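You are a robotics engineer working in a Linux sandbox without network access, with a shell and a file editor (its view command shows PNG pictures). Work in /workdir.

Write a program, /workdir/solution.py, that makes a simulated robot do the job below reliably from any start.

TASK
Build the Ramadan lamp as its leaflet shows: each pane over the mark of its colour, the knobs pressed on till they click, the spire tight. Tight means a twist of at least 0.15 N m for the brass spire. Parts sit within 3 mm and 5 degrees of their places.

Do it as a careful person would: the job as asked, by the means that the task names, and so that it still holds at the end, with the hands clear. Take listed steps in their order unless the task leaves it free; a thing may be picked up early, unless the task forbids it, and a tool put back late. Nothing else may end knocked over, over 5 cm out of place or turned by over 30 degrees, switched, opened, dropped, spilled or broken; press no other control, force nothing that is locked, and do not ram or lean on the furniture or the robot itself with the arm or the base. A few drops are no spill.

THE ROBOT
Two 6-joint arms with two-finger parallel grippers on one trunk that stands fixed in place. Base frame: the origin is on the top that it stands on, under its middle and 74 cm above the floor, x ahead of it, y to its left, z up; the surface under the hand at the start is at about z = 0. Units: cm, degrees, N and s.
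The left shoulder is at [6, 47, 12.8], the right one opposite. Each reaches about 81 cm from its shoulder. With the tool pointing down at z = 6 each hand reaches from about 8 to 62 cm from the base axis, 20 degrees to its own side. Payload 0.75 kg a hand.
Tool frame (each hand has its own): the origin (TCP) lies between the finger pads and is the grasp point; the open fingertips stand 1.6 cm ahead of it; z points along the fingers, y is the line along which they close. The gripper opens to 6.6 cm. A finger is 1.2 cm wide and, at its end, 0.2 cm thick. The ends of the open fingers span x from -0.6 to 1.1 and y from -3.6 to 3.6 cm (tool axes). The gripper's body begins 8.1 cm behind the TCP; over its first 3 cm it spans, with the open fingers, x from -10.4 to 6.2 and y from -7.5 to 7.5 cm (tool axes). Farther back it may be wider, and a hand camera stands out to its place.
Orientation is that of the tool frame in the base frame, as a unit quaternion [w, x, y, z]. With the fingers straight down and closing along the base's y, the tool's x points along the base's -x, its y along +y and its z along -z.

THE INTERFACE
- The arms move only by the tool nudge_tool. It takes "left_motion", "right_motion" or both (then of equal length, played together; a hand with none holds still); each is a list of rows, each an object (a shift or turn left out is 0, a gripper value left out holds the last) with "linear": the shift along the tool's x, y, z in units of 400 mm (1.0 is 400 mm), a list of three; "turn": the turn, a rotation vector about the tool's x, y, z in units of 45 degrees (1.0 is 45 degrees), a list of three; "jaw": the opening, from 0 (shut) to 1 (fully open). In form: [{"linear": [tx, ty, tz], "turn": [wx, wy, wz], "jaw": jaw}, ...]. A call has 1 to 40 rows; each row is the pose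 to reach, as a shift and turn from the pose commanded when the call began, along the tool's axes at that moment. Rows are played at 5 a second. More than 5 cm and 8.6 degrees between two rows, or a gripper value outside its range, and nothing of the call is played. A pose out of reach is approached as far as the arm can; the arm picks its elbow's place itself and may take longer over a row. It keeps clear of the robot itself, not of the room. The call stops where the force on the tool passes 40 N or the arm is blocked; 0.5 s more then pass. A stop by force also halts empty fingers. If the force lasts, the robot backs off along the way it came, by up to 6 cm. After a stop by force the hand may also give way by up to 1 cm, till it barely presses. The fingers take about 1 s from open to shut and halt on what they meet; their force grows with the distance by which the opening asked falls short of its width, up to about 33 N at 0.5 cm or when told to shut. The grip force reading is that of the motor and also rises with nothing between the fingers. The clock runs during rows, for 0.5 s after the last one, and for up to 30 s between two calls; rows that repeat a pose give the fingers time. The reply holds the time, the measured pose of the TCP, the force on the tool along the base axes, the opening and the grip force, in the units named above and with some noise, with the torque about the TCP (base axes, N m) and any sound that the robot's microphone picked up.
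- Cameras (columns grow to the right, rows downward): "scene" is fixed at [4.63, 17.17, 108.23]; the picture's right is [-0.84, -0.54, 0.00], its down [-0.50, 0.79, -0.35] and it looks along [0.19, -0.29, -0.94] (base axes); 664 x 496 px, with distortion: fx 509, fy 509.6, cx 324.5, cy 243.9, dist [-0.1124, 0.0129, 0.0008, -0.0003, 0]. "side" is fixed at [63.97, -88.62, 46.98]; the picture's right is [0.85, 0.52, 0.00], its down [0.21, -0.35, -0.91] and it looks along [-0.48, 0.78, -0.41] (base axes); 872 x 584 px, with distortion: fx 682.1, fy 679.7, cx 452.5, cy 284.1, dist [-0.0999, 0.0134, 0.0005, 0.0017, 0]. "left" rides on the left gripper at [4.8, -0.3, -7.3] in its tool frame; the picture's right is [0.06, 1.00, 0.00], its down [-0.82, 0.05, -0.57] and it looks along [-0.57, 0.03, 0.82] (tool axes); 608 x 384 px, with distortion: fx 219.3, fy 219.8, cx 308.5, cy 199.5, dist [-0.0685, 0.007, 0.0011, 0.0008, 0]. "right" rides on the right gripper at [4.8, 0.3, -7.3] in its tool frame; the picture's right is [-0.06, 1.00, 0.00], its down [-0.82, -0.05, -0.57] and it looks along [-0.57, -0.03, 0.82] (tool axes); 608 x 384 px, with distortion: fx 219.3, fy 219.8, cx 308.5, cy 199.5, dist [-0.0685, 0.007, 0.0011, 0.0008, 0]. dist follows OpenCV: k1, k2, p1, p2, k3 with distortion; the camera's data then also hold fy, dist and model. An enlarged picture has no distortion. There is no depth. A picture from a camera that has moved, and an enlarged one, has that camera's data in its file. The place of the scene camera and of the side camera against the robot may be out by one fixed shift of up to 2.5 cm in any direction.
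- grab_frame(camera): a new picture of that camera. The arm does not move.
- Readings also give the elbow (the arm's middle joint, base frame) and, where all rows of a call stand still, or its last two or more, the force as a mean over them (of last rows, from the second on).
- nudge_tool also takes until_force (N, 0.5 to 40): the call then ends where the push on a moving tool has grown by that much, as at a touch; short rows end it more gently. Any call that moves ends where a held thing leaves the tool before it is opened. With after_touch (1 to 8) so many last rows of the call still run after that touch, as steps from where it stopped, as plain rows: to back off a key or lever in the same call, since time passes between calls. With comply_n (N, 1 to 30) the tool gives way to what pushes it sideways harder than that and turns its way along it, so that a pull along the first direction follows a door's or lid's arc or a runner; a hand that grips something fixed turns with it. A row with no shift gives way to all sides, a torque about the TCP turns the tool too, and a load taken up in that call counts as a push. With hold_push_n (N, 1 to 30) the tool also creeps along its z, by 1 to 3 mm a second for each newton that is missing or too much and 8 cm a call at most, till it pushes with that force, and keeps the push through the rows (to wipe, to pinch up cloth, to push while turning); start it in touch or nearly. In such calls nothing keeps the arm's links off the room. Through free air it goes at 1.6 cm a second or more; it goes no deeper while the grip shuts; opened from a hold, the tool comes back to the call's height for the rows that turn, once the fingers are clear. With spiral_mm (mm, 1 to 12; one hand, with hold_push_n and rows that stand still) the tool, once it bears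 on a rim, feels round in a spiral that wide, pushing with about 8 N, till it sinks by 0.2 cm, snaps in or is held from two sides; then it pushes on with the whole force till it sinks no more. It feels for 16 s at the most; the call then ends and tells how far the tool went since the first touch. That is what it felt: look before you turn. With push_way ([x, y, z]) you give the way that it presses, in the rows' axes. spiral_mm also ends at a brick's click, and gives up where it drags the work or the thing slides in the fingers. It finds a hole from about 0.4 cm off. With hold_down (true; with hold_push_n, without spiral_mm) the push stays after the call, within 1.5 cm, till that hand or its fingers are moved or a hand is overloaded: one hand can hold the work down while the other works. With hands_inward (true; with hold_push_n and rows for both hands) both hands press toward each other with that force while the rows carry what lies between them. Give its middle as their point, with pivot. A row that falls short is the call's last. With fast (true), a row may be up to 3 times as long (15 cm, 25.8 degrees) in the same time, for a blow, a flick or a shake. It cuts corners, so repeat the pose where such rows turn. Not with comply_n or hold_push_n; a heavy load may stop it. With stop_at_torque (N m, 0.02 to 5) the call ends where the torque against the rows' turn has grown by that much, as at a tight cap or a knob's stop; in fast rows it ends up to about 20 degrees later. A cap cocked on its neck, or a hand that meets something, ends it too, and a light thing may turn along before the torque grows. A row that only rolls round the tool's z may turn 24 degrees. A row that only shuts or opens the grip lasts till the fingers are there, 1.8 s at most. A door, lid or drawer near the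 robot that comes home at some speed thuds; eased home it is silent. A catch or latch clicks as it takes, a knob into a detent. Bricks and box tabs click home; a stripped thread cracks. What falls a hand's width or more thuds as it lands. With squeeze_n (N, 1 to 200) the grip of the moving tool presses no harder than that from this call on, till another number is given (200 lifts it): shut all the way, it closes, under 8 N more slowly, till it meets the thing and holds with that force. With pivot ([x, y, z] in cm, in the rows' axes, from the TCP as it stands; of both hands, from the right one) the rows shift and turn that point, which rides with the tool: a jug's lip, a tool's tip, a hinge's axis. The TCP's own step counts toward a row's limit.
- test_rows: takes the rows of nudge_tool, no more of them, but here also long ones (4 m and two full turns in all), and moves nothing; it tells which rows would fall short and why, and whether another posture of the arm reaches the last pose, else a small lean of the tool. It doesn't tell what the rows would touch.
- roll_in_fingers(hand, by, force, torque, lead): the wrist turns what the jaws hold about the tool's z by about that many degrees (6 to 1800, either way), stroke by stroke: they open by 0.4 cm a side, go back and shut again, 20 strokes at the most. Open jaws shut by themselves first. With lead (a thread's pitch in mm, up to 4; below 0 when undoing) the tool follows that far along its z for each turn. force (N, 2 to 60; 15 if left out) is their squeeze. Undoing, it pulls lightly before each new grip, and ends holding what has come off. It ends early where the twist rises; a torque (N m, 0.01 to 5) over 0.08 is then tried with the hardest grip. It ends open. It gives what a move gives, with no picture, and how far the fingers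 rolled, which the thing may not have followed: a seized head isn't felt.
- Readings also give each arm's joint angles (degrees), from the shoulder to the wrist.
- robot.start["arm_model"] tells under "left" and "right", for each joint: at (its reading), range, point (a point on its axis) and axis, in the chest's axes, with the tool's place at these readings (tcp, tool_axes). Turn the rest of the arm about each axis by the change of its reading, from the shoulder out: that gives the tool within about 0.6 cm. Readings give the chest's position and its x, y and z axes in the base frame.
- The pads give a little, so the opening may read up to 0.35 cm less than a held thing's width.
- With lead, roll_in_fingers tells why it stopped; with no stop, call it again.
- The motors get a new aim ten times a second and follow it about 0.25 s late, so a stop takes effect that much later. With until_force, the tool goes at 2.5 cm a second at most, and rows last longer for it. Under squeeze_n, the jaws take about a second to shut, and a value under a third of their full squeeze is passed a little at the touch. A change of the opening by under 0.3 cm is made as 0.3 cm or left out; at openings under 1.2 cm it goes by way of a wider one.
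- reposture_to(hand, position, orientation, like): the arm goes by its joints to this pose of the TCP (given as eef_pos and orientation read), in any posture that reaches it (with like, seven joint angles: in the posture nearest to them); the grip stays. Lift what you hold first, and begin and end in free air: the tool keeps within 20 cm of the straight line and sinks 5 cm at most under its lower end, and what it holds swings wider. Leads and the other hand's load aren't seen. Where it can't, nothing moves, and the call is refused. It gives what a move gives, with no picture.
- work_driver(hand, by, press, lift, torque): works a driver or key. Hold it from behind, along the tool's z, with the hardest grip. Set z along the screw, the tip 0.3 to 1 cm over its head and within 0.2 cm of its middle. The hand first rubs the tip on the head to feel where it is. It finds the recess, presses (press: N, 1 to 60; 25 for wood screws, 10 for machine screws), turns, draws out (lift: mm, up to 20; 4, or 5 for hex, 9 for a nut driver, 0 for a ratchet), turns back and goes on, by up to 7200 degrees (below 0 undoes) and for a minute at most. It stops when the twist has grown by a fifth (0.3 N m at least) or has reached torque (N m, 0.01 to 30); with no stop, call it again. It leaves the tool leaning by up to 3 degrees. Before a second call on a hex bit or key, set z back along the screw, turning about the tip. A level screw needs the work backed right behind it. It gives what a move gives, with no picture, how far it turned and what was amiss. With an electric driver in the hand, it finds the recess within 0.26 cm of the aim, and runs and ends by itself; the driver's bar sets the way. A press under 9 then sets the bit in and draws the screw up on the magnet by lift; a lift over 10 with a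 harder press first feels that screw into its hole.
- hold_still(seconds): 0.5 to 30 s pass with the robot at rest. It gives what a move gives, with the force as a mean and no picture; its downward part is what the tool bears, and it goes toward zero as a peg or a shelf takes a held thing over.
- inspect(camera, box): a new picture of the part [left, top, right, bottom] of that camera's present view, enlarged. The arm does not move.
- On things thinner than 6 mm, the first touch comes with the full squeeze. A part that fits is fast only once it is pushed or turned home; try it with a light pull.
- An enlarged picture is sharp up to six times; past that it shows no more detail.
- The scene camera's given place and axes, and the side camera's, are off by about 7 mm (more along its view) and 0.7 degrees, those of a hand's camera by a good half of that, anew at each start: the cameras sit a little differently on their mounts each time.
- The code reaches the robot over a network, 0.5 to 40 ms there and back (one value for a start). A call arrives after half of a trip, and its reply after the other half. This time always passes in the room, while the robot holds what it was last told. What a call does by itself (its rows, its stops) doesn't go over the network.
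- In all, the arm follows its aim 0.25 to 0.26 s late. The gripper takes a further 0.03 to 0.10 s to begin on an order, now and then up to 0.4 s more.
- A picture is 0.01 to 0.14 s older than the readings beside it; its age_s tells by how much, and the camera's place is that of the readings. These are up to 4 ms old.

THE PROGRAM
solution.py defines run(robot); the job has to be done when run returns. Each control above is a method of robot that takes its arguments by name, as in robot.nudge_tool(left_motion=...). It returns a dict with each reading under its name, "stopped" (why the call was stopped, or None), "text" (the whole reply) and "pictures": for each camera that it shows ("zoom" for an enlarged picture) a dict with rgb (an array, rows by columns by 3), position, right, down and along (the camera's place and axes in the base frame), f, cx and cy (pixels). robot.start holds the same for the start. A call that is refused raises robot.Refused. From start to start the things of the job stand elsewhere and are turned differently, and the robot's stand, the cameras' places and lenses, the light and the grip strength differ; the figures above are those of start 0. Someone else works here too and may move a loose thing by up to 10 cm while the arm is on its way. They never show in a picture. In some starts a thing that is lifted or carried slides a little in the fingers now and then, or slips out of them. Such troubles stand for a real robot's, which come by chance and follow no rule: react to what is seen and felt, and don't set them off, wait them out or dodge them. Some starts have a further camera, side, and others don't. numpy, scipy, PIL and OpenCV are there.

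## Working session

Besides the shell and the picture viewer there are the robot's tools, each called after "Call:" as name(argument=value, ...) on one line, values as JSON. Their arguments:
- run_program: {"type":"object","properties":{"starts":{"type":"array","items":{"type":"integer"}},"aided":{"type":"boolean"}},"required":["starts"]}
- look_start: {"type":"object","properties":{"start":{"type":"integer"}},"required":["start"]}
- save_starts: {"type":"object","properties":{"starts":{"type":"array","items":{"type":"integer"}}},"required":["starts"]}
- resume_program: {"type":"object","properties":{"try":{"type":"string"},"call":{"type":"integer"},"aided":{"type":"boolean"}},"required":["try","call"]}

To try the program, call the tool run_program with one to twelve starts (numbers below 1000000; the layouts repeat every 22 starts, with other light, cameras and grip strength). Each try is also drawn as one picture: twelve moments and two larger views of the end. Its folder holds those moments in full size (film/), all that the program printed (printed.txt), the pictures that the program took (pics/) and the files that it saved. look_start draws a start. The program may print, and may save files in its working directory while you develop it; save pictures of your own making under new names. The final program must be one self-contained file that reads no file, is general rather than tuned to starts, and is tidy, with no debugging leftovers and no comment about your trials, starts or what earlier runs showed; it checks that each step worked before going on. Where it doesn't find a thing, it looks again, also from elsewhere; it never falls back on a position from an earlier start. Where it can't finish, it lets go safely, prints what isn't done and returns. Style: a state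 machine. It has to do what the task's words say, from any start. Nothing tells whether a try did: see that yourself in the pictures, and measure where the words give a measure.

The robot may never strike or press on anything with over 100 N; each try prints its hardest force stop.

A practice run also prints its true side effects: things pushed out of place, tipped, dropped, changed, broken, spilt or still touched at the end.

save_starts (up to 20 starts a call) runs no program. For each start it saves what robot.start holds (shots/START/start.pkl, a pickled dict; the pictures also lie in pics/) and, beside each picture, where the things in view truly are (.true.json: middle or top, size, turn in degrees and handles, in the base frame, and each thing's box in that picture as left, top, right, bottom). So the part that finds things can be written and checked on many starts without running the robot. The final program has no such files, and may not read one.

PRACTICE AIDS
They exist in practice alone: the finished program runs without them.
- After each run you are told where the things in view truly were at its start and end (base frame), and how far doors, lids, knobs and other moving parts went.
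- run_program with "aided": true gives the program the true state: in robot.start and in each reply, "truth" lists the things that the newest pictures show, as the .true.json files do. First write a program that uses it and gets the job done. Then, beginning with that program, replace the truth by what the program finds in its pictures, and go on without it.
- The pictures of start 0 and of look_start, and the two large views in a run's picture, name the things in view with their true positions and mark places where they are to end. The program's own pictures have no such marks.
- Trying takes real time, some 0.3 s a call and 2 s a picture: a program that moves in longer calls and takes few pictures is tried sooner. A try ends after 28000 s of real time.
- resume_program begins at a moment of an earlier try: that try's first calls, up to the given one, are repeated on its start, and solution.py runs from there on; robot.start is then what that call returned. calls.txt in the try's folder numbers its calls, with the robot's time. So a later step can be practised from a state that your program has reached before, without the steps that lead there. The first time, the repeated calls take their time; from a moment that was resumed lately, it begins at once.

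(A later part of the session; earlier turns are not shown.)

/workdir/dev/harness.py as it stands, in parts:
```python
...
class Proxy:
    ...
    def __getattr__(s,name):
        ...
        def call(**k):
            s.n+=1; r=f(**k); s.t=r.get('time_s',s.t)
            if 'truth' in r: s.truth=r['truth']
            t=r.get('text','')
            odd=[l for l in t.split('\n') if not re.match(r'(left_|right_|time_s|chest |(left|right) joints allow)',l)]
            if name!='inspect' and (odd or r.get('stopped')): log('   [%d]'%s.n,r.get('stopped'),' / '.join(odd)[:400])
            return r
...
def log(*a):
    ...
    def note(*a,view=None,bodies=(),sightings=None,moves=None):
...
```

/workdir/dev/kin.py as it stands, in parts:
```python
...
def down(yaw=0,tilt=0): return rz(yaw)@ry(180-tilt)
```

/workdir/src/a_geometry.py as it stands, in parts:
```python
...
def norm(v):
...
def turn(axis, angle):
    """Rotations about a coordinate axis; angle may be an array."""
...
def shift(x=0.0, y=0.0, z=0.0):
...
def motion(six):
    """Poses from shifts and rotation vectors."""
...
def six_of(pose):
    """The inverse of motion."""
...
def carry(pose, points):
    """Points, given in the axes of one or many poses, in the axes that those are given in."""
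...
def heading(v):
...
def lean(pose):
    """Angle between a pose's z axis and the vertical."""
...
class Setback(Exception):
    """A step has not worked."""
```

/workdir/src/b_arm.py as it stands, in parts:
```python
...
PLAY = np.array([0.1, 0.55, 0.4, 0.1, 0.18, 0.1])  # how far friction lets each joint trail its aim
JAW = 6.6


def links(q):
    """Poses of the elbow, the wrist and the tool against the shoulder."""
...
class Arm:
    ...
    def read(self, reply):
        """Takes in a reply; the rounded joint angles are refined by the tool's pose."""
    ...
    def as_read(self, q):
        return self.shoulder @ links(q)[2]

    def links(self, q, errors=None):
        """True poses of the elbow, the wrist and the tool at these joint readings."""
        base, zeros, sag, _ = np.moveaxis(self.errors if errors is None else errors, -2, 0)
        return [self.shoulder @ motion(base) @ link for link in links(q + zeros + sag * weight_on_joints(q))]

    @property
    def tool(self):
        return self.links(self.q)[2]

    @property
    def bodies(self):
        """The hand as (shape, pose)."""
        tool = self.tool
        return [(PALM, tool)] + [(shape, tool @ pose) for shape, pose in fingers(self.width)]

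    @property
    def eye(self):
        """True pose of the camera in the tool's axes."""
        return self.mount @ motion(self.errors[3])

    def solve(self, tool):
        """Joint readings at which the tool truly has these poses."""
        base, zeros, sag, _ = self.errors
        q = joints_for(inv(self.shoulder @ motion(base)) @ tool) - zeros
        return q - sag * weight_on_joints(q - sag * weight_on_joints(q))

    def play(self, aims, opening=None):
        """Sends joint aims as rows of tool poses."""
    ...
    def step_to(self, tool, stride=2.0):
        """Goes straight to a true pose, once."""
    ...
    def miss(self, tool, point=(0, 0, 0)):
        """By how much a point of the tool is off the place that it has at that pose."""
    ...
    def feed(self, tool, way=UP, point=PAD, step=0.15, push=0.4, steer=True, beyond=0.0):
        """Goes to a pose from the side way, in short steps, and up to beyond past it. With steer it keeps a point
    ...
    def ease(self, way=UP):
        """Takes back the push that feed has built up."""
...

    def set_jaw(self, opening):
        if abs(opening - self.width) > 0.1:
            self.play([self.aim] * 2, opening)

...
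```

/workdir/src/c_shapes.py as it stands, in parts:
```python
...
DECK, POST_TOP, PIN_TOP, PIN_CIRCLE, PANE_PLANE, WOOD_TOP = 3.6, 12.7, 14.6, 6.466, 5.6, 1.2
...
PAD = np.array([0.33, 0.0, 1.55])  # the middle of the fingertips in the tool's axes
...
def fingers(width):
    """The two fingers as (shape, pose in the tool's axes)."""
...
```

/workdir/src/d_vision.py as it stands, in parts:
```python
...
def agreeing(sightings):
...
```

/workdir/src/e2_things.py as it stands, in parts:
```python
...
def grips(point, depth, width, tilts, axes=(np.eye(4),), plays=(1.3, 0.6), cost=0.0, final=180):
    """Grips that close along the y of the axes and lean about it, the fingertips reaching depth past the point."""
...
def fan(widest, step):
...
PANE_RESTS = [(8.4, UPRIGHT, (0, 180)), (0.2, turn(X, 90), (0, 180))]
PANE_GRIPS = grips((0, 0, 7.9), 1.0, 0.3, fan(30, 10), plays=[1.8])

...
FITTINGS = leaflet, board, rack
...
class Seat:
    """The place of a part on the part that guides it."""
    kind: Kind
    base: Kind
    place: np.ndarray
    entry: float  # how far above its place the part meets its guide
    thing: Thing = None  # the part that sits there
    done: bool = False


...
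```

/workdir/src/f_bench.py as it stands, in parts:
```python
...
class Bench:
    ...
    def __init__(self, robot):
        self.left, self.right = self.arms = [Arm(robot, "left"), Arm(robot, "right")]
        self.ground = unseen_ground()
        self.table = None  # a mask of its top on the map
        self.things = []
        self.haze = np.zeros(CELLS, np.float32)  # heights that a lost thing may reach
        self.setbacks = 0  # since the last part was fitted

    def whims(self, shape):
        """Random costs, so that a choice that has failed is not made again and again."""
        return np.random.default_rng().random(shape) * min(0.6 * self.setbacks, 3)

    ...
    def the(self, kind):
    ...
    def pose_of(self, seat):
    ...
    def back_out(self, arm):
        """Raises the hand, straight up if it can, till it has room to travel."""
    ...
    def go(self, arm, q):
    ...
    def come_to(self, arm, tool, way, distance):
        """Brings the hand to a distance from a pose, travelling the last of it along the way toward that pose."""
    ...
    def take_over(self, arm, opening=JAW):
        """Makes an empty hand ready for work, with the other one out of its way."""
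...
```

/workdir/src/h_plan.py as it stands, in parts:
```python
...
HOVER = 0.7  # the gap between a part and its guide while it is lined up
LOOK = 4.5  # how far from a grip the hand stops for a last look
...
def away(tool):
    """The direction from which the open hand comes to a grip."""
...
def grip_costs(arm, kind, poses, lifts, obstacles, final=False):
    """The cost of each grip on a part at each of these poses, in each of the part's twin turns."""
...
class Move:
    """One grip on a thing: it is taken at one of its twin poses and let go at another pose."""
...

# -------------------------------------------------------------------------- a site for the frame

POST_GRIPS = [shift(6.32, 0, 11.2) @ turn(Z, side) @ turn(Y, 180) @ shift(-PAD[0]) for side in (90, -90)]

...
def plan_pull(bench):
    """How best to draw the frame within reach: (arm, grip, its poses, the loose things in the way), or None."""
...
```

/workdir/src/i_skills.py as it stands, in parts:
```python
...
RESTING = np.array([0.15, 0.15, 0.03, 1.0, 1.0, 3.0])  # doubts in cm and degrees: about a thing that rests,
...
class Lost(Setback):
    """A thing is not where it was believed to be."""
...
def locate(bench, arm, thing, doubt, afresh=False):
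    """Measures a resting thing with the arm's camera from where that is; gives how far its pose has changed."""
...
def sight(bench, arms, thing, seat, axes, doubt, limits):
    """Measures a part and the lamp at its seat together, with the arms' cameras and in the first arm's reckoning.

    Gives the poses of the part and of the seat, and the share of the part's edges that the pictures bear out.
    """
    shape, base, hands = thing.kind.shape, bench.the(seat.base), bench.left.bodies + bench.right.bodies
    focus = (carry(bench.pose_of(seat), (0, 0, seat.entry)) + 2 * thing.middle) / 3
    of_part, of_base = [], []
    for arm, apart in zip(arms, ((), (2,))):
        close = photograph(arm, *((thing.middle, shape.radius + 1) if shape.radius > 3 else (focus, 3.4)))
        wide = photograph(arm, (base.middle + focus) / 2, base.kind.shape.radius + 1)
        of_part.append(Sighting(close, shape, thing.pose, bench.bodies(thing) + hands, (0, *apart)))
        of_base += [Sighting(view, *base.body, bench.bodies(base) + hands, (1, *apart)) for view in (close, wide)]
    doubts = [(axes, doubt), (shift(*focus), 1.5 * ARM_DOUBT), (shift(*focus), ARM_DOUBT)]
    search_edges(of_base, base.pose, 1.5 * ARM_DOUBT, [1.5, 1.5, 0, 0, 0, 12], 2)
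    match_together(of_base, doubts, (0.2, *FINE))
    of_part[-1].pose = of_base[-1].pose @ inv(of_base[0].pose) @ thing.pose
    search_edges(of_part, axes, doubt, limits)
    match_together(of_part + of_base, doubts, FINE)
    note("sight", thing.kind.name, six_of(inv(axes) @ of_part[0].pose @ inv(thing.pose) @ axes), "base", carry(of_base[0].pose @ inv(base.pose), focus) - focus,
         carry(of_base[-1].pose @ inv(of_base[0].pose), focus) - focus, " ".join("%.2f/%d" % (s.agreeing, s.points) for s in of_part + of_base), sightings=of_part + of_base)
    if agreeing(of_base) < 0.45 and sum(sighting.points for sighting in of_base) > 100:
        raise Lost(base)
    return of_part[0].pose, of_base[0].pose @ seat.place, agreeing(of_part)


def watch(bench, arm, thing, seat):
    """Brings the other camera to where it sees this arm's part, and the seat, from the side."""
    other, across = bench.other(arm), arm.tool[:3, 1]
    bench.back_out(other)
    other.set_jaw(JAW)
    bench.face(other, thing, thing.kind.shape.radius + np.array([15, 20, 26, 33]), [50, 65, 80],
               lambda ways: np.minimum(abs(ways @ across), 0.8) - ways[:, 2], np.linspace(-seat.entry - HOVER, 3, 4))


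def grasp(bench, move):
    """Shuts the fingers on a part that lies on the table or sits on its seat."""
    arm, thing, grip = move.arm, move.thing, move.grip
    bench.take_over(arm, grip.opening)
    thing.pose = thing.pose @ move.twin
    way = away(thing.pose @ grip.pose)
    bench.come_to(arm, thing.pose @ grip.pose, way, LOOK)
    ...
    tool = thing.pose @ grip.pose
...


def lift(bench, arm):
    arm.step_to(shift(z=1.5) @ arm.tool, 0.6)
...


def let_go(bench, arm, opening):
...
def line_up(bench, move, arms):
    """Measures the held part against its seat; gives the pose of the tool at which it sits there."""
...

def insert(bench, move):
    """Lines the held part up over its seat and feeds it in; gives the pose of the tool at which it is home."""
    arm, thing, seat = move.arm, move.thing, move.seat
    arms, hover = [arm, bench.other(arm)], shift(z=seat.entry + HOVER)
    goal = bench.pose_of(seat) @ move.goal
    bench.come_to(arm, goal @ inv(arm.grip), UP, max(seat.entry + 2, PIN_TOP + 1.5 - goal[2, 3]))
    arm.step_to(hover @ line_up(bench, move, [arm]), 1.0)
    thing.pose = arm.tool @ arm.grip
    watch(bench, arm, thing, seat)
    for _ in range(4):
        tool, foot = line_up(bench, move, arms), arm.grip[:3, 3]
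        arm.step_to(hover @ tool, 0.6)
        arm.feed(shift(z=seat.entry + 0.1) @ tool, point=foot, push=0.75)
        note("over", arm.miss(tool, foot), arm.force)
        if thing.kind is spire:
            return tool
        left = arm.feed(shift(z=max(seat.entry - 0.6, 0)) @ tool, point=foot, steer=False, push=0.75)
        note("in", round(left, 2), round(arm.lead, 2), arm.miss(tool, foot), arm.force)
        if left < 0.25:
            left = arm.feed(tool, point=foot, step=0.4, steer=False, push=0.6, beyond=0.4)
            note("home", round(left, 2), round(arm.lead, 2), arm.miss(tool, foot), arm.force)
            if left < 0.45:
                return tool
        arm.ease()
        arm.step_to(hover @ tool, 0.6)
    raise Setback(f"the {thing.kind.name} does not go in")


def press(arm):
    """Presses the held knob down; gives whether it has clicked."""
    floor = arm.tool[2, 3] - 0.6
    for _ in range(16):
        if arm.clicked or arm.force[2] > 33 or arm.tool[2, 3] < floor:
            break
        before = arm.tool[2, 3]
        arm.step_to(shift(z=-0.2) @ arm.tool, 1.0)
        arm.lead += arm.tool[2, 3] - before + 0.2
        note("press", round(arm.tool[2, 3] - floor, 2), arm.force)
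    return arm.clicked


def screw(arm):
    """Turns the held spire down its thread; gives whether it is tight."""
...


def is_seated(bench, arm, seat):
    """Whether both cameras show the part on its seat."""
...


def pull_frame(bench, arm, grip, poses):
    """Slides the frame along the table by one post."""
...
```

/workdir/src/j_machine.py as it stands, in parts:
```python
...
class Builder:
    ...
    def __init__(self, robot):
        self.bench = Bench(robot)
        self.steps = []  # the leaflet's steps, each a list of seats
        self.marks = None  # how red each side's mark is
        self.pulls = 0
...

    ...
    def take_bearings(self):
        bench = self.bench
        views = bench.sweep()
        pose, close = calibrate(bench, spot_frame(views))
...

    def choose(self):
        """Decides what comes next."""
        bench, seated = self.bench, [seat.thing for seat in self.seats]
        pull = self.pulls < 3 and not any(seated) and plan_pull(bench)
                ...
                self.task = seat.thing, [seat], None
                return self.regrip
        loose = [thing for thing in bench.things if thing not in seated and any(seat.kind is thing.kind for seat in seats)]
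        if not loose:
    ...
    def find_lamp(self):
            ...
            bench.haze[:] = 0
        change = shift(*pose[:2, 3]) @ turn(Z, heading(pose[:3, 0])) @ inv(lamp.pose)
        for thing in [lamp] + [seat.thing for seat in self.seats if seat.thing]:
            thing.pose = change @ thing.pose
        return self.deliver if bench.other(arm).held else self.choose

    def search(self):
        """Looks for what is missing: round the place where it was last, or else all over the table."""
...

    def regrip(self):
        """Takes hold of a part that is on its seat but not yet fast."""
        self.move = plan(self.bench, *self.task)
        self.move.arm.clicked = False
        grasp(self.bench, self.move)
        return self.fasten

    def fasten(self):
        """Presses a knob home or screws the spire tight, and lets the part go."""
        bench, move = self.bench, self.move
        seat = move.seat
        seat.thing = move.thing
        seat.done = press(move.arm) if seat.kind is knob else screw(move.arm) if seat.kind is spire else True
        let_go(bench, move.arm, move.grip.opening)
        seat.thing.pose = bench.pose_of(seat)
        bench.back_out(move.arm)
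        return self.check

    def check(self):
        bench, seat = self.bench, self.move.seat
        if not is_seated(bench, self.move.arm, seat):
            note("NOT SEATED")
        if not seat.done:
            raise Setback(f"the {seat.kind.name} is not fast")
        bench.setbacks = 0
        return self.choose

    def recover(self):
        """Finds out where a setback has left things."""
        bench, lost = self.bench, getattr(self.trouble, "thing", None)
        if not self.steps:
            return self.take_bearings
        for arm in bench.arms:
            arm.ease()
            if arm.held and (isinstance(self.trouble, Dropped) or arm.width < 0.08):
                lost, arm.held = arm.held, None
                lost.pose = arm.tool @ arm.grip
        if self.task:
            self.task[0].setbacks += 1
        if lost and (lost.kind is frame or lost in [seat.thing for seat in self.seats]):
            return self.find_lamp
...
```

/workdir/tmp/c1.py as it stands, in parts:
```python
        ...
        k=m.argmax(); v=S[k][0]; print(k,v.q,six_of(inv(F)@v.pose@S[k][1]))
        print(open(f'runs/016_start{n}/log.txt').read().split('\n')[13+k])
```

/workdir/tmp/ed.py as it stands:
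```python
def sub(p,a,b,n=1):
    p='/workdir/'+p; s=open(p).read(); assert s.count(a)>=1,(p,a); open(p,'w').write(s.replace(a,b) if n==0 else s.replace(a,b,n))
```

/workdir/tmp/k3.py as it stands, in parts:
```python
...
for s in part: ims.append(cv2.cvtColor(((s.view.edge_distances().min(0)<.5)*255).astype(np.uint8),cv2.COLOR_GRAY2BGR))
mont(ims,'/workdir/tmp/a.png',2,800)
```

```bash
cd /workdir
cat > tmp/e1.py <<'E'
import sys; sys.path.insert(0,'/workdir/tmp')
from ed import sub
sub('dev/harness.py',"time_s|chest |","time_s|chest |stops so far|")
sub('dev/harness.py',"if name!='inspect' and (odd or r.get('stopped')):","if name=='inspect': odd=[l for l in odd if 'heard' in l]\n            if odd or r.get('stopped'):")
sub('src/b_arm.py',"JAW = 6.6\n","STIFFNESS = np.array([60, 250, 250, 70, 130, 10])  # N m to the radian\nJAW = 6.6\n")
sub('src/b_arm.py','''    def set_jaw(self''','''    def bear_down(self, point, force):
        """Adds to the push that a point of the tool exerts straight down."""
        heights = carry(self.links(self.q + np.vstack([np.zeros(6), 0.01 * np.eye(6)]))[2], point)[:, 2]
        levers = (heights[1:] - heights[0]) / 100 / np.radians(0.01)
        self.play([self.aim - np.degrees(force * levers / STIFFNESS)])

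    def set_jaw(self''')
sub('src/e2_things.py','''PANE_GRIPS =''','''KNOB_PRESSES = grips((0, 0, 2), 0, 0.7, fan(20, 10), plays=[1.9])  # with the fingertips on the cone
PANE_GRIPS =''')
sub('src/e2_things.py','''    done: bool = False
''','''    fast: bool = False  # whether it has been pressed or screwed on, if it has to be
    done: bool = False
''')
sub('src/f_bench.py','''        self.things = []
''','''        self.things = []
        self.steps = []  # the leaflet's steps, each a list of seats
''')
sub('src/f_bench.py','''    def whims(self, shape):''','''    @property
    def seats(self):
        return sum(self.steps, [])

    @property
    def lamp(self):
        """The frame and all that is on it."""
        return [self.the(frame)] + [seat.thing for seat in self.seats if seat.thing]

    def move_lamp(self, pose):
        change = shift(*pose[:2, 3]) @ turn(Z, heading(pose[:3, 0])) @ inv(self.the(frame).pose)
        for thing in self.lamp:
            thing.pose = change @ thing.pose

    def whims(self, shape):''')
sub('src/h_plan.py','''

# -------------------------------------------------------------------------- a site for the frame''','''

def plan_on_seat(bench, seat, choice):
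    """The best of a choice of grips on a part that is on its seat."""
    thing, obstacles = seat.thing, bench.obstacles(seat.thing)
    costs = np.array([grip_costs(arm, replace(thing.kind, grips=choice), thing.pose[None], [seat.entry + 2], obstacles, True)[0]
                      for arm in bench.arms])
    if not np.isfinite(costs).any():
        raise Setback(f"there is no room to get at the {thing.kind.name}")
    arm, grip, twin = np.unravel_index(np.argmin(costs + bench.whims(costs.shape)), costs.shape)
    twin = thing.kind.twins[twin]
    return Move(bench.arms[arm], thing, choice[grip], twin, twin, seat, bench.pose_of(seat) @ twin)


# -------------------------------------------------------------------------- a site for the frame''')
s=open('/workdir/src/i_skills.py').read()
a=s.index('def grasp('); b=s.index('def lift(')
s=s[:a]+'''def close_in(bench, move):
    """Brings the open hand before a grip and has a last look; gives the grip's pose and the side from which it is taken."""
    arm, thing, grip = move.arm, move.thing, move.grip
    bench.take_over(arm, grip.opening)
    pose = thing.pose @ move.twin
    way = away(pose @ grip.pose)
    bench.come_to(arm, pose @ grip.pose, way, LOOK)
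    if thing in bench.lamp:
        pose = sight(bench, [arm], thing, move.seat, thing.pose, RESTING, [0.5, 0.5, 0, 0, 0, 0])[0]
    elif locate(bench, arm, thing, 0.4) > 0.8:
        raise Setback(f"the {thing.kind.name} has shifted")
    else:
        pose = thing.pose
    return pose @ move.twin @ grip.pose, way


def grasp(bench, move):
    """Shuts the fingers on a part that lies on the table or sits on its seat."""
    arm, thing, grip = move.arm, move.thing, move.grip
    tool, way = close_in(bench, move)
    reach = 0.8 + min(carry(thing.pose, thing.kind.shape.corners)[:, 2].max() - carry(tool, PAD)[2], 2.2)
    arm.step_to(shift(*way * (reach + 0.6)) @ tool, 1.2)
    left = arm.feed(tool, way, step=0.3, push=0.6)
    arm.ease(way)
    note("at grip", round(left, 2), arm.miss(tool, PAD), arm.force)
    if left > 0.3:
        raise Setback(f"the fingers do not get down beside the {thing.kind.name}")
    off = six_of(inv(arm.tool) @ tool)
    arm.set_jaw(0)
    note("width", arm.width)
    if not -0.45 < arm.width - grip.width < 0.25 or arm.width < 0.08:
        arm.set_jaw(grip.opening)
        raise Setback(f"the fingers have not got the {thing.kind.name}")
    arm.held, arm.grip = thing, motion(off * (1, 0, 1, 0, 1, 0)) @ inv(grip.pose)


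'''+s[b:]
a=s.index('def insert('); b=s.index('def screw(')
s=s[:a]+'''def insert(bench, move):
    """Lines the held part up over its seat and feeds it in, till both cameras show that it is down."""
    arm, thing, seat = move.arm, move.thing, move.seat
    arms, hover = [arm, bench.other(arm)], shift(z=seat.entry + HOVER)
    goal = bench.pose_of(seat) @ move.goal
    bench.come_to(arm, goal @ inv(arm.grip), UP, max(seat.entry + 2, PIN_TOP + 1.5 - goal[2, 3]))
    arm.step_to(hover @ line_up(bench, move, [arm]), 1.0)
    thing.pose = arm.tool @ arm.grip
    watch(bench, arm, thing, seat)
    for _ in range(4):
        tool, foot = line_up(bench, move, arms), arm.grip[:3, 3]
        arm.step_to(hover @ tool, 0.6)
        arm.feed(shift(z=seat.entry + 0.1) @ tool, point=foot, push=0.75)
        note("over", arm.miss(tool, foot), arm.force)
        if thing.kind is spire:
            return
        left = arm.feed(shift(z=max(seat.entry - 0.6, 0)) @ tool, point=foot, steer=False, push=0.75)
        note("in", round(left, 2), round(arm.lead, 2), arm.miss(tool, foot), arm.force)
        if left < 0.25:
            left = arm.feed(tool, point=foot, step=0.4, steer=False, push=0.6, beyond=0.4)
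            note("home", round(left, 2), round(arm.lead, 2), arm.miss(tool, foot), arm.force)
        arm.ease()
        if left < 0.45:
            tool = line_up(bench, move, arms)
            note("down", arm.miss(tool, arm.grip[:3, 3]))
            if arm.miss(tool, arm.grip[:3, 3])[2] < 0.4:
                return
        arm.step_to(shift(z=seat.entry + HOVER - arm.miss(tool, foot)[2]) @ arm.tool, 0.6)
    raise Setback(f"the {thing.kind.name} does not go in")


def press(arm, point):
    """Presses a knob straight down, at a point in the tool's axes, till it clicks; gives whether it has."""
    slack, floor = arm.aim - arm.q, arm.tool[2, 3] - 0.6
    for _ in range(14):
        if arm.clicked or arm.force[2] > 31 or arm.tool[2, 3] < floor:
            break
        arm.bear_down(point, 3.5)
        note("press", round(arm.tool[2, 3] - floor, 2), arm.force, arm.width)
    arm.play([arm.q + slack])
    return arm.clicked


def press_on_cone(bench, move):
    """Presses a knob that is on its pin with the tips of the nearly shut fingers, which cannot slip there."""
    arm = move.arm
    tool, _ = close_in(bench, move)
    arm.clicked = False
    arm.set_jaw(move.grip.width)
    arm.step_to(shift(z=1.8) @ tool, 1.0)
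    left = arm.feed(tool, step=0.2, push=0.5, beyond=0.3)
    note("on cone", round(left, 2), arm.miss(tool, PAD), arm.force)
    arm.ease()
    clicked = left < 0.35 and press(arm, PAD)
    bench.back_out(arm)
    arm.set_jaw(move.grip.opening)
    if left >= 0.35:
        raise Setback("the fingers do not get onto the knob")
    return clicked


'''+s[b:]
a=s.index('def is_seated('); b=s.index('def pull_frame(')
s=s[:a]+'''def look_at_seat(bench, arm, seat):
    """Measures a part against its seat with both cameras, from new places if need be; gives whether it is there."""
    thing, other = seat.thing, bench.other(arm)
    for attempt in range(3):
        if attempt or not faces(other, thing):
            watch(bench, arm, thing, seat)
        if attempt or not faces(arm, thing):
            watch(bench, other, thing, seat)
        limits = [0.5, 0.5, 0.5 + attempt * seat.entry / 2, 6 * attempt, 6 * attempt, 0]
        pose, place, seen = sight(bench, [arm, other], thing, seat, thing.pose, RESTING * (1, 1, 5, 1, 1, 1), limits)
        note("seated", six_of(inv(place) @ pose), round(seen, 2))
        if seen > 0.55:
            thing.pose = bench.pose_of(seat) @ inv(place) @ pose
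            return True
        bench.setbacks += 1
    return False


'''+s[b:]
s=s.replace('''def watch(bench''','''def faces(arm, thing):
    """Whether a thing lies in the part of the camera's picture above the fingers."""
    x, y, z = carry(inv(arm.tool @ arm.eye), thing.middle)
    return 5 < z < 45 and abs(x) < z and -0.8 * z < y < 0.3 * z


def watch(bench''')
s=s.replace('''        raise Lost(base)
''','''        raise Lost(base)
    poses = of_part[0].pose, of_base[0].pose @ seat.place
    if norm(carry(of_base[0].pose @ inv(base.pose), focus) - focus) > 0.35 and agreeing(of_base) > 0.65:
        bench.move_lamp(shift(*(of_base[0].pose - base.pose)[:2, 3]) @ bench.the(frame).pose)
''').replace("    return of_part[0].pose, of_base[0].pose @ seat.place, agreeing(of_part)","    return *poses, agreeing(of_part)")
open('/workdir/src/i_skills.py','w').write(s)

s=open('/workdir/src/j_machine.py').read()
s=s.replace('''        self.steps = []  # the leaflet's steps, each a list of seats
''','').replace('''    @property
    def seats(self):
        return sum(self.steps, [])

''','').replace('self.steps','bench.steps').replace('self.seats','bench.seats')
s=s.replace('''bench, seated = self.bench, [seat.thing for seat in bench.seats]
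        pull = self.pulls < 3 and not any(seated) and plan_pull(bench)''','''bench = self.bench
        pull = self.pulls < 3 and len(bench.lamp) == 1 and plan_pull(bench)''')
s=s.replace('''                return self.regrip
''','''                return self.press_home if seat.kind is knob and sits(bench, seat, 0.5) else self.regrip
''').replace("thing not in seated and","thing not in bench.lamp and")
s=s.replace("[seat.thing.body for seat in bench.seats if seat.thing]","[thing.body for thing in bench.lamp[1:]]")
s=s.replace('''        change = shift(*pose[:2, 3]) @ turn(Z, heading(pose[:3, 0])) @ inv(lamp.pose)
        for thing in [lamp] + [seat.thing for seat in bench.seats if seat.thing]:
            thing.pose = change @ thing.pose
''','''        bench.move_lamp(pose)
''')
s=s.replace('''            seated = [seat.thing for seat in bench.seats]
            bench.things = [thing for thing in bench.things if thing in seated or thing.kind in (frame, *FITTINGS)]
''','''            bench.things = [thing for thing in bench.things if thing in bench.lamp or thing.kind in FITTINGS]
''')
a=s.index('    def regrip('); b=s.index('    def recover(')
s=s[:a]+'''    def regrip(self):
        """Takes hold of a part that is on its seat: to tighten it, or to take it off and try again."""
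        bench, seat = self.bench, self.task[1][0]
        self.move = plan_on_seat(bench, seat, seat.kind.grips)
        grasp(bench, self.move)
        if seat.kind is spire and sits(bench, seat, 0.6):
            return self.fasten
        seat.thing = None
        lift(bench, self.move.arm)
        return self.deliver

    def fasten(self):
        """Presses a knob home or screws the spire tight, and lets the part go."""
        bench, move = self.bench, self.move
        arm, seat = move.arm, move.seat
        seat.thing = move.thing
        seat.fast = press(arm, arm.grip[:3, 3]) if seat.kind is knob else screw(arm) if seat.kind is spire else True
        let_go(bench, arm, move.grip.opening)
        seat.thing.pose = bench.pose_of(seat)
        bench.back_out(arm)
        return self.check

    def press_home(self):
        """Presses a knob again that has not clicked. One that is all the way down cannot click any more."""
        bench, seat = self.bench, self.task[1][0]
        self.move = plan_on_seat(bench, seat, KNOB_PRESSES)
        seat.fast = press_on_cone(bench, self.move)
        seat.fast = seat.fast or look_at_seat(bench, self.move.arm, seat) and sits(bench, seat, 0.08)
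        return self.check

    def check(self):
        bench, seat = self.bench, self.move.seat
        if not look_at_seat(bench, self.move.arm, seat):
            thing, seat.thing = seat.thing, None
            raise Lost(thing)
        if not (seat.fast and sits(bench, seat, 0.25)):
            raise Setback(f"the {seat.kind.name} is not home")
        seat.thing.pose, seat.done, bench.setbacks = bench.pose_of(seat), True, 0
        return self.choose

'''+s[b:]
s=s.replace("if lost and (lost.kind is frame or lost in [seat.thing for seat in bench.seats]):","if lost in bench.lamp:")
open('/workdir/src/j_machine.py','w').write(s)
sub('src/i_skills.py','''def look_at_seat(''','''def sits(bench, seat, height):
    """Whether a part, as it was last measured, stands straight on its seat and less than a height above its place."""
    off = inv(bench.pose_of(seat)) @ seat.thing.pose
    return norm(off[:2, 3]) < 0.25 and off[2, 3] < height and lean(off) < 4.5


def look_at_seat(''')
E
python tmp/e1.py && cat > solution.py <<'E'
import sys; sys.path.insert(0,'/workdir/dev')
from drive import *
def prepare(C):
    m=C[0]; m.bench.steps=m.steps; m.bench.setbacks=0
    for s in m.bench.seats: s.fast=s.done
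    m.move.arm.clicked=False
    return m,'fasten'
def run(robot):
    go(robot,resume='025_start0/c942.pkl',prepare=prepare,pics=1,stop=lambda m,s: s=='fasten' and m.move.thing.kind is spire or m.bench.setbacks>5)
E
python -c "import solution" && cat > tmp/lg.py <<'E'
"""lg.py RUN [from] [to] [regex]: condensed log"""
import sys,re,glob
for d in sorted(glob.glob('/workdir/runs/%s*'%sys.argv[1])):
    lo,hi=(int(sys.argv[2]) if len(sys.argv)>2 else 0),(int(sys.argv[3]) if len(sys.argv)>3 else 10**9)
    pat=sys.argv[4] if len(sys.argv)>4 else ''
    print('==',d.split('/')[-1]); n=0
    for l in open(d+'/log.txt'):
        m=re.match(r'\s*\[?(\d+)',l); n=int(m.group(1)) if m else n
        if lo<=n<=hi and re.search(pat,l):
            l=re.sub(r'^(\d+) \d+s',r'\1',l.strip()); l=re.sub(r'\s+',' ',l).replace('[ ','[').replace(' ]',']').replace('0.','.').replace('-. ','0 ').replace(' . ',' 0 ') if 0 else re.sub(r'(?<!\d)0\.(?=\d)','.',re.sub(r'\s+',' ',l).replace('[ ','[').replace(' ]',']'))
            print(l[:int(sys.argv[5]) if len(sys.argv)>5 else 200])
E
```

```text
(no output)
```

Call:
resume_program(try="025_start0", call=942, aided=true)

```text
start 0: the program ran to its end; ended at 1251 s after 150 calls; force stops 0; side effects: none; picture: runs/031_start0/film.png
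truly, at the start (base frame, cm): six-sided frame middle [29.8, 0.2, 7.3], turned -79.0 degrees; battery candle middle [42.9, 3.2, 4.3], turned 54.0 degrees; red pane middle [37.0, 36.1, 5.7], turned -6.0 degrees; green pane middle [35.6, 23.6, 5.7], turned -6.0 degrees; red pane middle [36.6, 32.0, 5.7], turned -6.0 degrees; green pane middle [35.2, 19.4, 5.7], turned -6.0 degrees; red pane middle [36.1, 27.8, 5.7], turned -6.0 degrees; green pane middle [34.7, 15.3, 5.7], turned -6.0 degrees; six-sided collar middle [42.2, -23.7, 1.7], turned -95.0 degrees; brass dome middle [38.5, -50.7, 5.9], turned 92.0 degrees; large blue bead middle [23.2, 35.8, 1.1], turned -105.0 degrees; small white bead middle [18.8, 19.7, 0.8], turned 31.0 degrees; corner knob middle [11.9, -35.8, 0.6], turned 147.0 degrees; corner knob middle [17.6, 4.9, 0.6], turned -168.0 degrees; corner knob middle [10.7, -19.2, 0.6], turned -5.0 degrees; corner knob middle [32.1, -12.6, 0.6], turned -102.0 degrees
truly, at the end (base frame, cm): six-sided frame middle [22.9, 6.2, 7.3], turned -104.0 degrees; battery candle middle [23.0, 6.2, 7.9], turned 25.0 degrees; green pane middle [21.4, 11.6, 8.1], turned 16.0 degrees; red pane middle [17.5, 7.6, 8.1], turned -104.0 degrees; green pane middle [28.4, 4.9, 8.1], turned -104.0 degrees; red pane middle [24.5, 0.8, 8.1], turned -164.0 degrees; green pane middle [19.0, 2.2, 8.1], turned -44.0 degrees; six-sided collar middle [23.0, 6.2, 13.2], turned -104.0 degrees; brass dome middle [38.5, -50.7, 5.9], turned 92.0 degrees; large blue bead middle [23.2, 35.8, 1.1], turned -105.0 degrees; small white bead middle [18.8, 19.7, 0.8], turned 31.0 degrees; corner knob middle [29.2, 8.0, 14.9], turned -76.0 degrees; corner knob middle [4.1, 13.3, 0.6],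 turned 151.0 degrees; corner knob middle [10.7, -19.2, 0.6], turned -5.0 degrees; corner knob middle [32.1, -12.6, 0.6], turned -102.0 degrees; corner knob middle [24.5, 12.5, 14.9], turned -55.0 degrees
```

```bash
cd /workdir; python tmp/lg.py 031 0 9999 '^(?!.*(press [0-9]|state))' 170 | head -70; tail -5 runs/031_start0/printed.txt
```

```text
== 031_start0
961 sight knob [.08 .12 -.06 .41 .02 -1.88] base [.06 .06 -.06] [.04 .02 .15] .74/126 .84/188 .85/77 .68/276 .84/190 .85/748
961 seated [.01 .08 -0. .32 .09 -2.67] .8
961 SETBACK the knob is not home
966 sight knob [.11 .01 0. -2.32 .31 .74] base [.14 .13 .09] [0. 0. -0.] .76/162 .78/148 .72/334
978 on cone .09 [.1 .01 .09] [-.1 2.2 5.5]
[990] stopped in row 2 (left hand): the held thing left the tool; the commanded pose is now the measured one stopped in row 2 (left hand): the held thing left the tool; t
990 SETBACK the left arm was stopped: stopped in row 2 (left hand): the held thing left the tool; the commanded pose is now the measured one
994 sight knob [.09 -0. -.01 -1.66 -.07 .22] base [.06 .1 .04] [0. -0. 0.] .74/163 .80/171 .76/331
1006 on cone .04 [.12 -.03 .04] [1.9 -3.1 8.8]
[1019] stopped in row 2 (left hand): the held thing left the tool; the commanded pose is now the measured one stopped in row 2 (left hand): the held thing left the tool; 
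1019 SETBACK the left arm was stopped: stopped in row 2 (left hand): the held thing left the tool; the commanded pose is now the measured one
1023 sight knob [.08 .02 -0. -.29 -.04 .06] base [.04 .12 -.04] [0. -0. -0.] .85/154 .58/7 .78/249
1036 on cone .21 [-.03 -0. .21] [-1.7 3.8 .4]
1042 press -.11 [-3.5 3.9 11.7] .9
[1044] stopped in row 2 (left hand): the held thing left the tool; the commanded pose is now the measured one stopped in row 2 (left hand): the held thing left the tool; 
1044 SETBACK the left arm was stopped: stopped in row 2 (left hand): the held thing left the tool; the commanded pose is now the measured one
1048 sight knob [.09 .01 .01 -1.01 -.04 .47] base [.08 .09 .23] [0. -0. 0.] .85/153 .88/86 .67/237
1059 on cone .1 [.09 -.01 .1] [5. -9. 6.5]
[1073] stopped in row 1 (left hand): the held thing left the tool; the commanded pose is now the measured one stopped in row 1 (left hand): the held thing left the tool; 
1073 SETBACK the left arm was stopped: stopped in row 1 (left hand): the held thing left the tool; the commanded pose is now the measured one
1077 sight knob [.1 .02 -.01 -.62 -0. .19] base [.12 .12 .26] [0. -0. 0.] .87/149 .84/68 .72/296
1089 on cone .55 [.03 .07 .55] [2. -3. 1.6]
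1092 SETBACK the fingers do not get onto the knob
END cpu 15 MB 607
```

```bash
cd /workdir && python tmp/lg.py 031 940 1045 'press [-0-9.]' 170 | awk '{printf "%s; ", $0} END {print ""}' | sed 's/press //g'
```

```text
== 031_start0; 943 .59 [.4 .5 6.8] 1.18; 944 .59 [-.5 .3 9.7] 1.18; 945 .59 [-2.3 4.4 10.3] 1.18; 946 .59 [-2. 2.9 15.1] 1.18; 947 .55 [-1.2 1.2 18.7] 1.18; 948 .37 [1.2 -.6 21.9] 1.12; 949 .36 [-.9 2.2 23.9] 1.12; 950 .36 [-.3 1.3 28.6] 1.12; 951 .36 [-1.8 1.1 32.] 1.12; 980 .58 [.8 2.1 2.9] .7; 981 .51 [.5 .1 7.7] .74; 982 .45 [.7 -.8 10.8] .8; 983 .29 [1.5 -.9 15.5] .86; 984 .29 [-1.2 2.6 16.6] .86; 985 .24 [2.8 -3.3 22.5] .9; 986 .18 [2.7 -4. 24.] .93; 987 .08 [2.7 -3.9 29.5] .99; 988 .08 [3.9 -4.9 33.4] .99; 1008 .6 [-1.4 3.7 2.7] .74; 1009 .56 [3.6 -3.7 9.5] .77; 1010 .5 [1.2 -1.7 11.7] .8; 1011 .38 [2.6 -1.9 18.1] .86; 1012 .37 [.9 .3 18.7] .86; 1013 .37 [.2 -.3 20.9] .86; 1014 .27 [4. -4.6 26.5] .93; 1015 .23 [.9 -.3 25.] .96; 1016 .19 [.8 -.7 27.5] .99; 1017 .15 [1.5 -.8 31.5] 1.02; 1038 .35 [-3.2 5.6 -1.8] .61; 1039 .25 [-4.1 5.4 2.7] .67; 1040 .19 [-2.6 2.3 5.3] .7; 1041 .03 [-2.8 4.7 8.5] .83; 1042 -.11 [-3.5 3.9 11.7] .9; 
```

View /workdir/runs/031_start0/n1048.jpg

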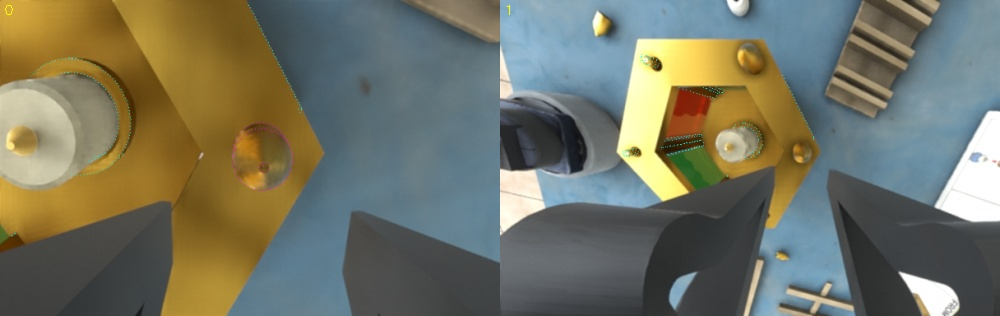

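```bash
cd /workdir && python - <<'E'
import sys; sys.path.insert(0,'/workdir/tmp')
from ed import sub
sub('src/i_skills.py','''    bench.back_out(arm)
    arm.set_jaw(move.grip.opening)
    if left >=''','''    arm.set_jaw(move.grip.opening)
    bench.back_out(arm)
    if left >=''')
sub('src/e2_things.py','grips((0, 0, 2), 0, 0.7, fan(20, 10), plays=[1.9])','grips((0, 0, 1.85), 0, 0.85, fan(20, 10), plays=[1.75])')
sub('src/i_skills.py',"arm.tool[2, 3] - 0.6\n","arm.tool[2, 3] - 0.8\n")
E
```

```text
(no output)
```

Call:
resume_program(try="025_start0", call=942, aided=true)

```text
start 0: the program ran to its end; ended at 1915 s after 741 calls; force stops 0; side effects: fan spire is still touched; picture: runs/032_start0/film.png
truly, at the start (base frame, cm): six-sided frame middle [29.8, 0.2, 7.3], turned -79.0 degrees; battery candle middle [42.9, 3.2, 4.3], turned 54.0 degrees; red pane middle [37.0, 36.1, 5.7], turned -6.0 degrees; green pane middle [35.6, 23.6, 5.7], turned -6.0 degrees; red pane middle [36.6, 32.0, 5.7], turned -6.0 degrees; green pane middle [35.2, 19.4, 5.7], turned -6.0 degrees; red pane middle [36.1, 27.8, 5.7], turned -6.0 degrees; green pane middle [34.7, 15.3, 5.7], turned -6.0 degrees; six-sided collar middle [42.2, -23.7, 1.7], turned -95.0 degrees; brass dome middle [38.5, -50.7, 5.9], turned 92.0 degrees; large blue bead middle [23.2, 35.8, 1.1], turned -105.0 degrees; small white bead middle [18.8, 19.7, 0.8], turned 31.0 degrees; corner knob middle [11.9, -35.8, 0.6], turned 147.0 degrees; corner knob middle [17.6, 4.9, 0.6], turned -168.0 degrees; corner knob middle [10.7, -19.2, 0.6], turned -5.0 degrees; corner knob middle [32.1, -12.6, 0.6], turned -102.0 degrees
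truly, at the end (base frame, cm): six-sided frame middle [22.9, 6.2, 7.3], turned -104.0 degrees; battery candle middle [23.0, 6.2, 7.9], turned 25.0 degrees; green pane middle [21.4, 11.6, 8.1], turned 16.0 degrees; red pane middle [17.5, 7.6, 8.1], turned -104.0 degrees; green pane middle [28.4, 4.9, 8.1], turned -104.0 degrees; red pane middle [24.5, 0.8, 8.1], turned -164.0 degrees; green pane middle [19.0, 2.2, 8.1], turned -44.0 degrees; six-sided collar middle [22.9, 6.2, 13.2], turned -104.0 degrees; brass dome middle [22.9, 6.3, 18.9], turned 136.0 degrees; large blue bead middle [22.9, 6.3, 21.3], turned -145.0 degrees; small white bead middle [22.8, 6.3, 23.2], turned 76.0 degrees; corner knob middle [29.2, 8.0, 14.9], turned -76.0 degrees; corner knob middle [21.4, -0.1, 14.9], turned -131.0 degrees; corner knob middle [18.3, 10.7, 14.9], turned -161.0 degrees; corner knob middle [27.6, 1.7, 14.9], turned -71.0 degrees; corner knob middle [24.5, 12.5, 14.9], turned -55.0 degrees
```

```bash
cd /workdir; python tmp/lg.py 032 0 9999 '^(?!.*(press [-0-9]|state|locate|at grip|width|sight))' 150 | head -120; tail -5 runs/032_start0/printed.txt
```

```text
== 032_start0
961 seated [.01 .07 0. .22 .17 -1.96] .81
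961 SETBACK the knob is not home
978 on cone -.18 [.06 .05 -.18] [.9 -.5 12.3]
996 seated [0. .08 -0. .18 .2 -5.99] .83
1000 seated [-0. .04 .01 .28 .19 -8.22] .82
1003 move right 30 60 seat
1047 over [-.04 -.04 .93] [-1.3 -.7 1.]
1055 in -.08 .43 [.06 .05 .22] [3. 2.8 4.]
1057 home .2 .78 [.09 .13 .2] [-1.7 -4.3 11.4]
1062 down [.02 .07 .14]
[1066] None heard: snap
1074 seated [.01 -.02 -.11 .01 -.02 .72] .8
1078 move left 30 60 seat
1121 over [.03 -.01 .91] [0. -1.2 2.2]
1126 in -.07 .08 [-.02 .01 .23] [-.1 -.6 1.8]
1129 home -.06 .87 [.07 -.03 -.06] [-2.5 4.1 14.5]
1134 down [.03 -.05 .12]
[1140] None heard: snap
1148 seated [.01 -0. -.01 .04 -0. .43] .77
1152 move left 15 15 [35.6 -5.56 .65]
1181 put -.05 [-3. 5.8 4.2]
1189 move right 30 60 seat
1224 over [-.1 .04 .97] [.3 .9 .8]
1230 in -.12 .12 [-.01 -.01 .18] [-.2 .6 2.4]
1233 home -.07 .9 [.04 .05 -.07] [-2.7 -6.9 11.8]
1238 down [-.01 .02 .16]
[1243] None heard: snap
1251 seated [-.01 .02 -.07 .07 -.1 -.43] .8
1255 move left 30 60 seat
1299 over [.04 -.05 .92] [-.6 -.6 2.4]
1307 in .29 .87 [.15 -.11 .59] [-.4 4. 11.3]
1312 down [-.02 .05 .31]
[1319] None heard: snap
1327 seated [0. -0. -0. -.14 -.35 -1.37] .73
1330 move right 20 20 seat
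[1352] stopped in row 5 (right hand): the held thing left the tool; the commanded pose is now the measured one stopped in row 5 (right hand): the held
1352 SETBACK the right arm was stopped: stopped in row 5 (right hand): the held thing left the tool; the commanded pose is now the measured one
1366 searched True []
1368 move right 20 20 seat
1406 over [-.02 -.05 .78] [3.6 11.1 1.1]
1412 in -.04 .18 [-0. -.01 .06] [3.5 9.3 .3]
1414 home .05 .79 [.05 .15 .05] [3.5 11.7 6.]
1419 down [-.01 -.08 .29]
1426 seated [.02 -.01 .01 -.24 -.02 -.01] .82
1429 move left 0 0 seat
1465 over [-.01 .05 4.63] [1.8 -3.4 4.1]
1470 in -.02 -.04 [-.04 .11 3.88] [3.2 -9.2 4.1]
1481 home .09 .61 [-.04 .09 .09] [4. -9.7 6.]
1486 down [-.01 .05 .01]
1493 seated [-.01 .06 -.01 .15 -.04 .42] .81
1497 move left 15 15 seat
1535 over [-.1 -.01 2.39] [2. -10.3 4.2]
1541 in .0 .21 [-.06 -.03 1.7] [2.2 -7. 4.]
1547 home -.02 .66 [-.04 -.01 -.02] [2.1 -8.4 10.5]
1552 down [-.02 .03 .01]
1559 seated [.01 -.01 .01 .18 .44 .18] .8
1563 move left 22 22 [24.61 30.2 1.25]
1595 put -.03 [1.7 -.6 16.1]
1602 move left 39 52 [37.8 6. 0.]
1638 put .08 [1.7 -.1 7.2]
1646 move left 0 0 seat
1683 over [.03 -.04 .76] [4.6 -9.9 3.7]
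END cpu 76 MB 610
```

```bash
cd /workdir && python tmp/lg.py 032 1328 1412 '' 190; python tmp/lg.py 032 1560 1700 '' 190; sed -n '1345,1354p' runs/032_start0/calls.txt | cut -c1-200; ls runs/032_start0/c1*.pkl | tr '\n' ' '
```

```text
== 032_start0
1330 locate dome .91 .88 [38.63 -50.7 5.84] 0
1330 move right 20 20 seat
1334 locate dome .77 .58 [39.11 -50.99 5.86] 0
1348 at grip -.06 [.04 .02 -.06] [.8 .9 2.3]
1349 width 2.11
1351 state deliver
[1352] stopped in row 5 (right hand): the held thing left the tool; the commanded pose is now the measured one stopped in row 5 (right hand): the held thing left the tool; the commanded pose
1352 SETBACK the right arm was stopped: stopped in row 5 (right hand): the held thing left the tool; the commanded pose is now the measured one
1352 state recover
1352 state search
1366 searched True []
1366 state choose
1366 state fetch
1368 locate dome .91 .87 [38.29 -50.79 5.85] 0
1368 move right 20 20 seat
1371 locate dome .67 .56 [38.83 -50.82 5.85] 1
1384 at grip -.04 [-.14 -.06 -.07] [.4 .1 1.9]
1385 width 2.05
1387 state deliver
1393 sight dome [.48 0. -.07 .33 -.5 -.05] base [.08 -.03 -.04] [-0. 0. -0.] .82/366 .75/93 .75/85
1400 sight dome [.49 -.04 -.15 .28 -.63 -.09] base [.12 -.05 -.01] [-.03 -.01 .03] .82/364 .88/260 .95/90 .95/89 .82/57 .90/111
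1406 over [-.02 -.05 .78] [3.6 11.1 1.1]
1412 in -.04 .18 [-0. -.01 .06] [3.5 9.3 .3]
== 032_start0
1563 locate spire .85 .69 [13.12 10.93 1.25] 90
1563 move left 22 22 [24.61 30.2 1.25]
1566 locate spire .85 .8 [13.14 10.92 1.24] 90
1579 at grip .02 [.07 -.02 .03] [-.1 -.5 3.5]
1580 width 2.43
1582 state deliver
1595 put -.03 [1.7 -.6 16.1]
1599 state choose
1599 state fetch
1602 locate spire .84 .74 [22.5 29.9 1.24] 91
1602 move left 39 52 [37.8 6. 0.]
1605 locate spire .86 .81 [22.55 29.83 1.22] 91
1620 at grip -.05 [-.02 .06 -.06] [.8 -.8 1.5]
1621 width 2.34
1623 state deliver
1638 put .08 [1.7 -.1 7.2]
1642 state choose
1642 state fetch
1646 locate spire .91 .85 [37.76 5.95 2.02] 0
1646 move left 0 0 seat
1650 locate spire .78 .91 [37.71 5.94 2.02] 0
1665 at grip -.01 [.1 -.01 -.01] [-4.9 7.3 -.3]
1666 width 2.24
1668 state deliver
1672 sight spire [-.05 -.08 -.02 -.45 .06 -0.] base [.05 .06 .05] [0. -0. 0.] .95/168 .78/95 .75/179
1678 sight spire [-.05 -.08 .06 -.41 .19 .1] base [.01 .07 .04] [.05 -.13 .05] .96/167 .96/226 .75/91 .71/171 .76/49 .85/222
1683 over [.03 -.04 .76] [4.6 -9.9 3.7]
1683 state fasten
END cpu 76 MB 610
1345 1548.0 s nudge_tool
1346 1548.7 s nudge_tool
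1347 1549.4 s nudge_tool
1348 1550.1 s nudge_tool
1349 1551.4 s nudge_tool
1350 1553.3 s nudge_tool
1351 1554.3 s nudge_tool
1352 1556.3 s nudge_tool
1353 1558.2 s nudge_tool
1354 1560.4 s nudge_tool
runs/032_start0/c1000.pkl runs/032_start0/c1029.pkl runs/032_start0/c1062.pkl runs/032_start0/c1074.pkl runs/032_start0/c1106.pkl runs/032_start0/c1134.pkl runs/032_start0/c1148.pkl runs/032_start0/c1168.pkl runs/032_start0/c1185.pkl runs/032_start0/c1208.pkl runs/032_start0/c1238.pkl runs/032_start0/c1251.pkl runs/032_start0/c1284.pkl runs/032_start0/c1312.pkl runs/032_start0/c1327.pkl runs/032_start0/c1351.pkl runs/032_start0/c1352.pkl runs/032_start0/c1366.pkl runs/032_start0/c1387.pkl runs/032_start0/c1419.pkl runs/032_start0/c1426.pkl runs/032_start0/c1447.pkl runs/032_start0/c1486.pkl runs/032_start0/c1493.pkl runs/032_start0/c1517.pkl runs/032_start0/c1552.pkl runs/032_start0/c1559.pkl runs/032_start0/c1582.pkl runs/032_start0/c1599.pkl runs/032_start0/c1623.pkl runs/032_start0/c1642.pkl runs/032_start0/c1668.pkl runs/032_start0/c1683.pkl 
```

View /workdir/runs/032_start0/film.png

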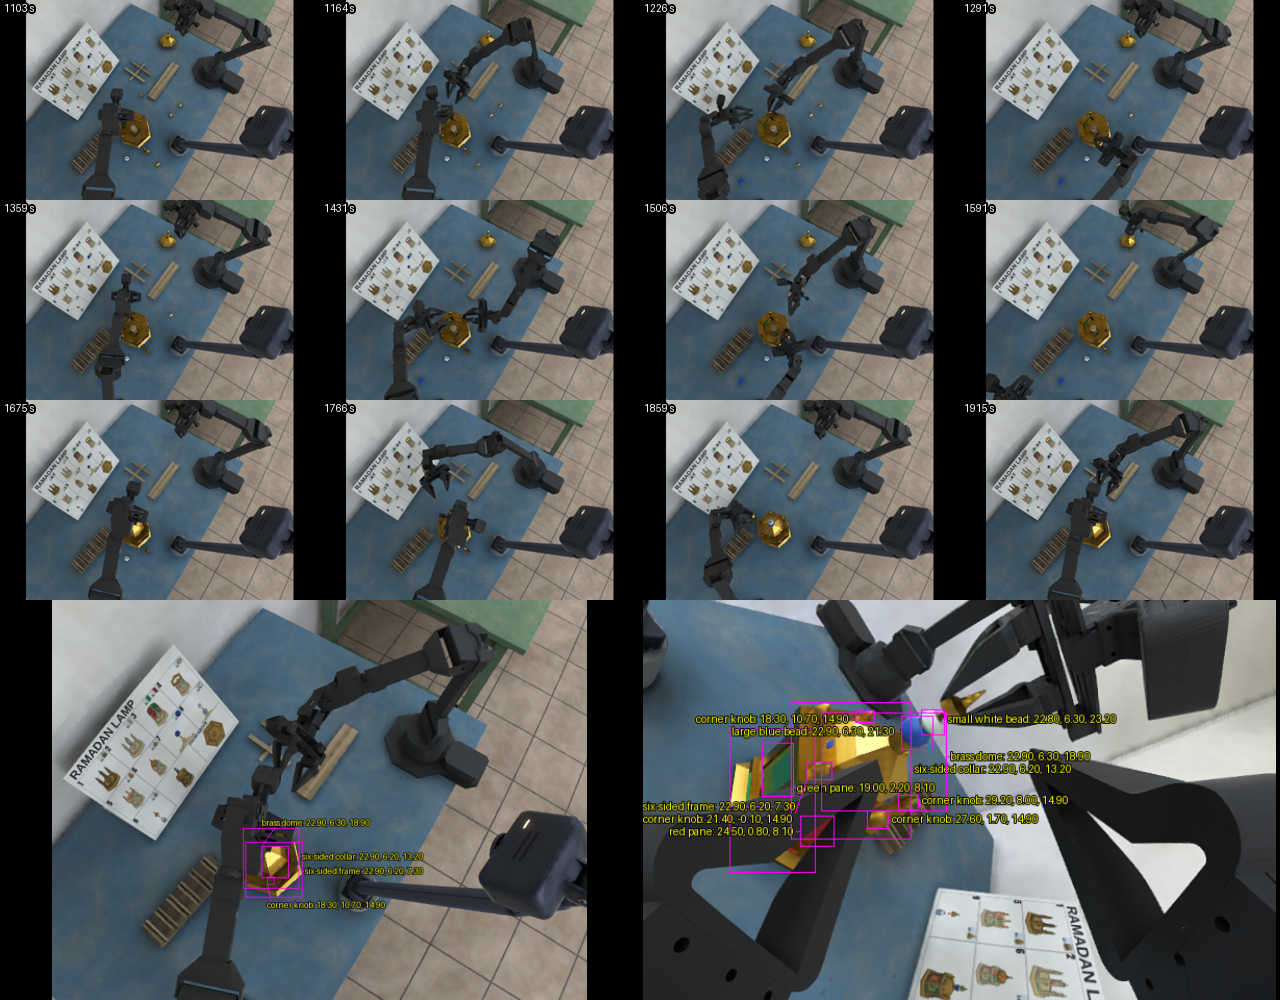

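```bash
cd /workdir && python tmp/mont.py tmp/m.png 2 600 runs/032_start0/n1330.jpg runs/032_start0/n1334.jpg runs/032_start0/n1371.jpg runs/032_start0/n1566.jpg
```

```text
(no output)
```

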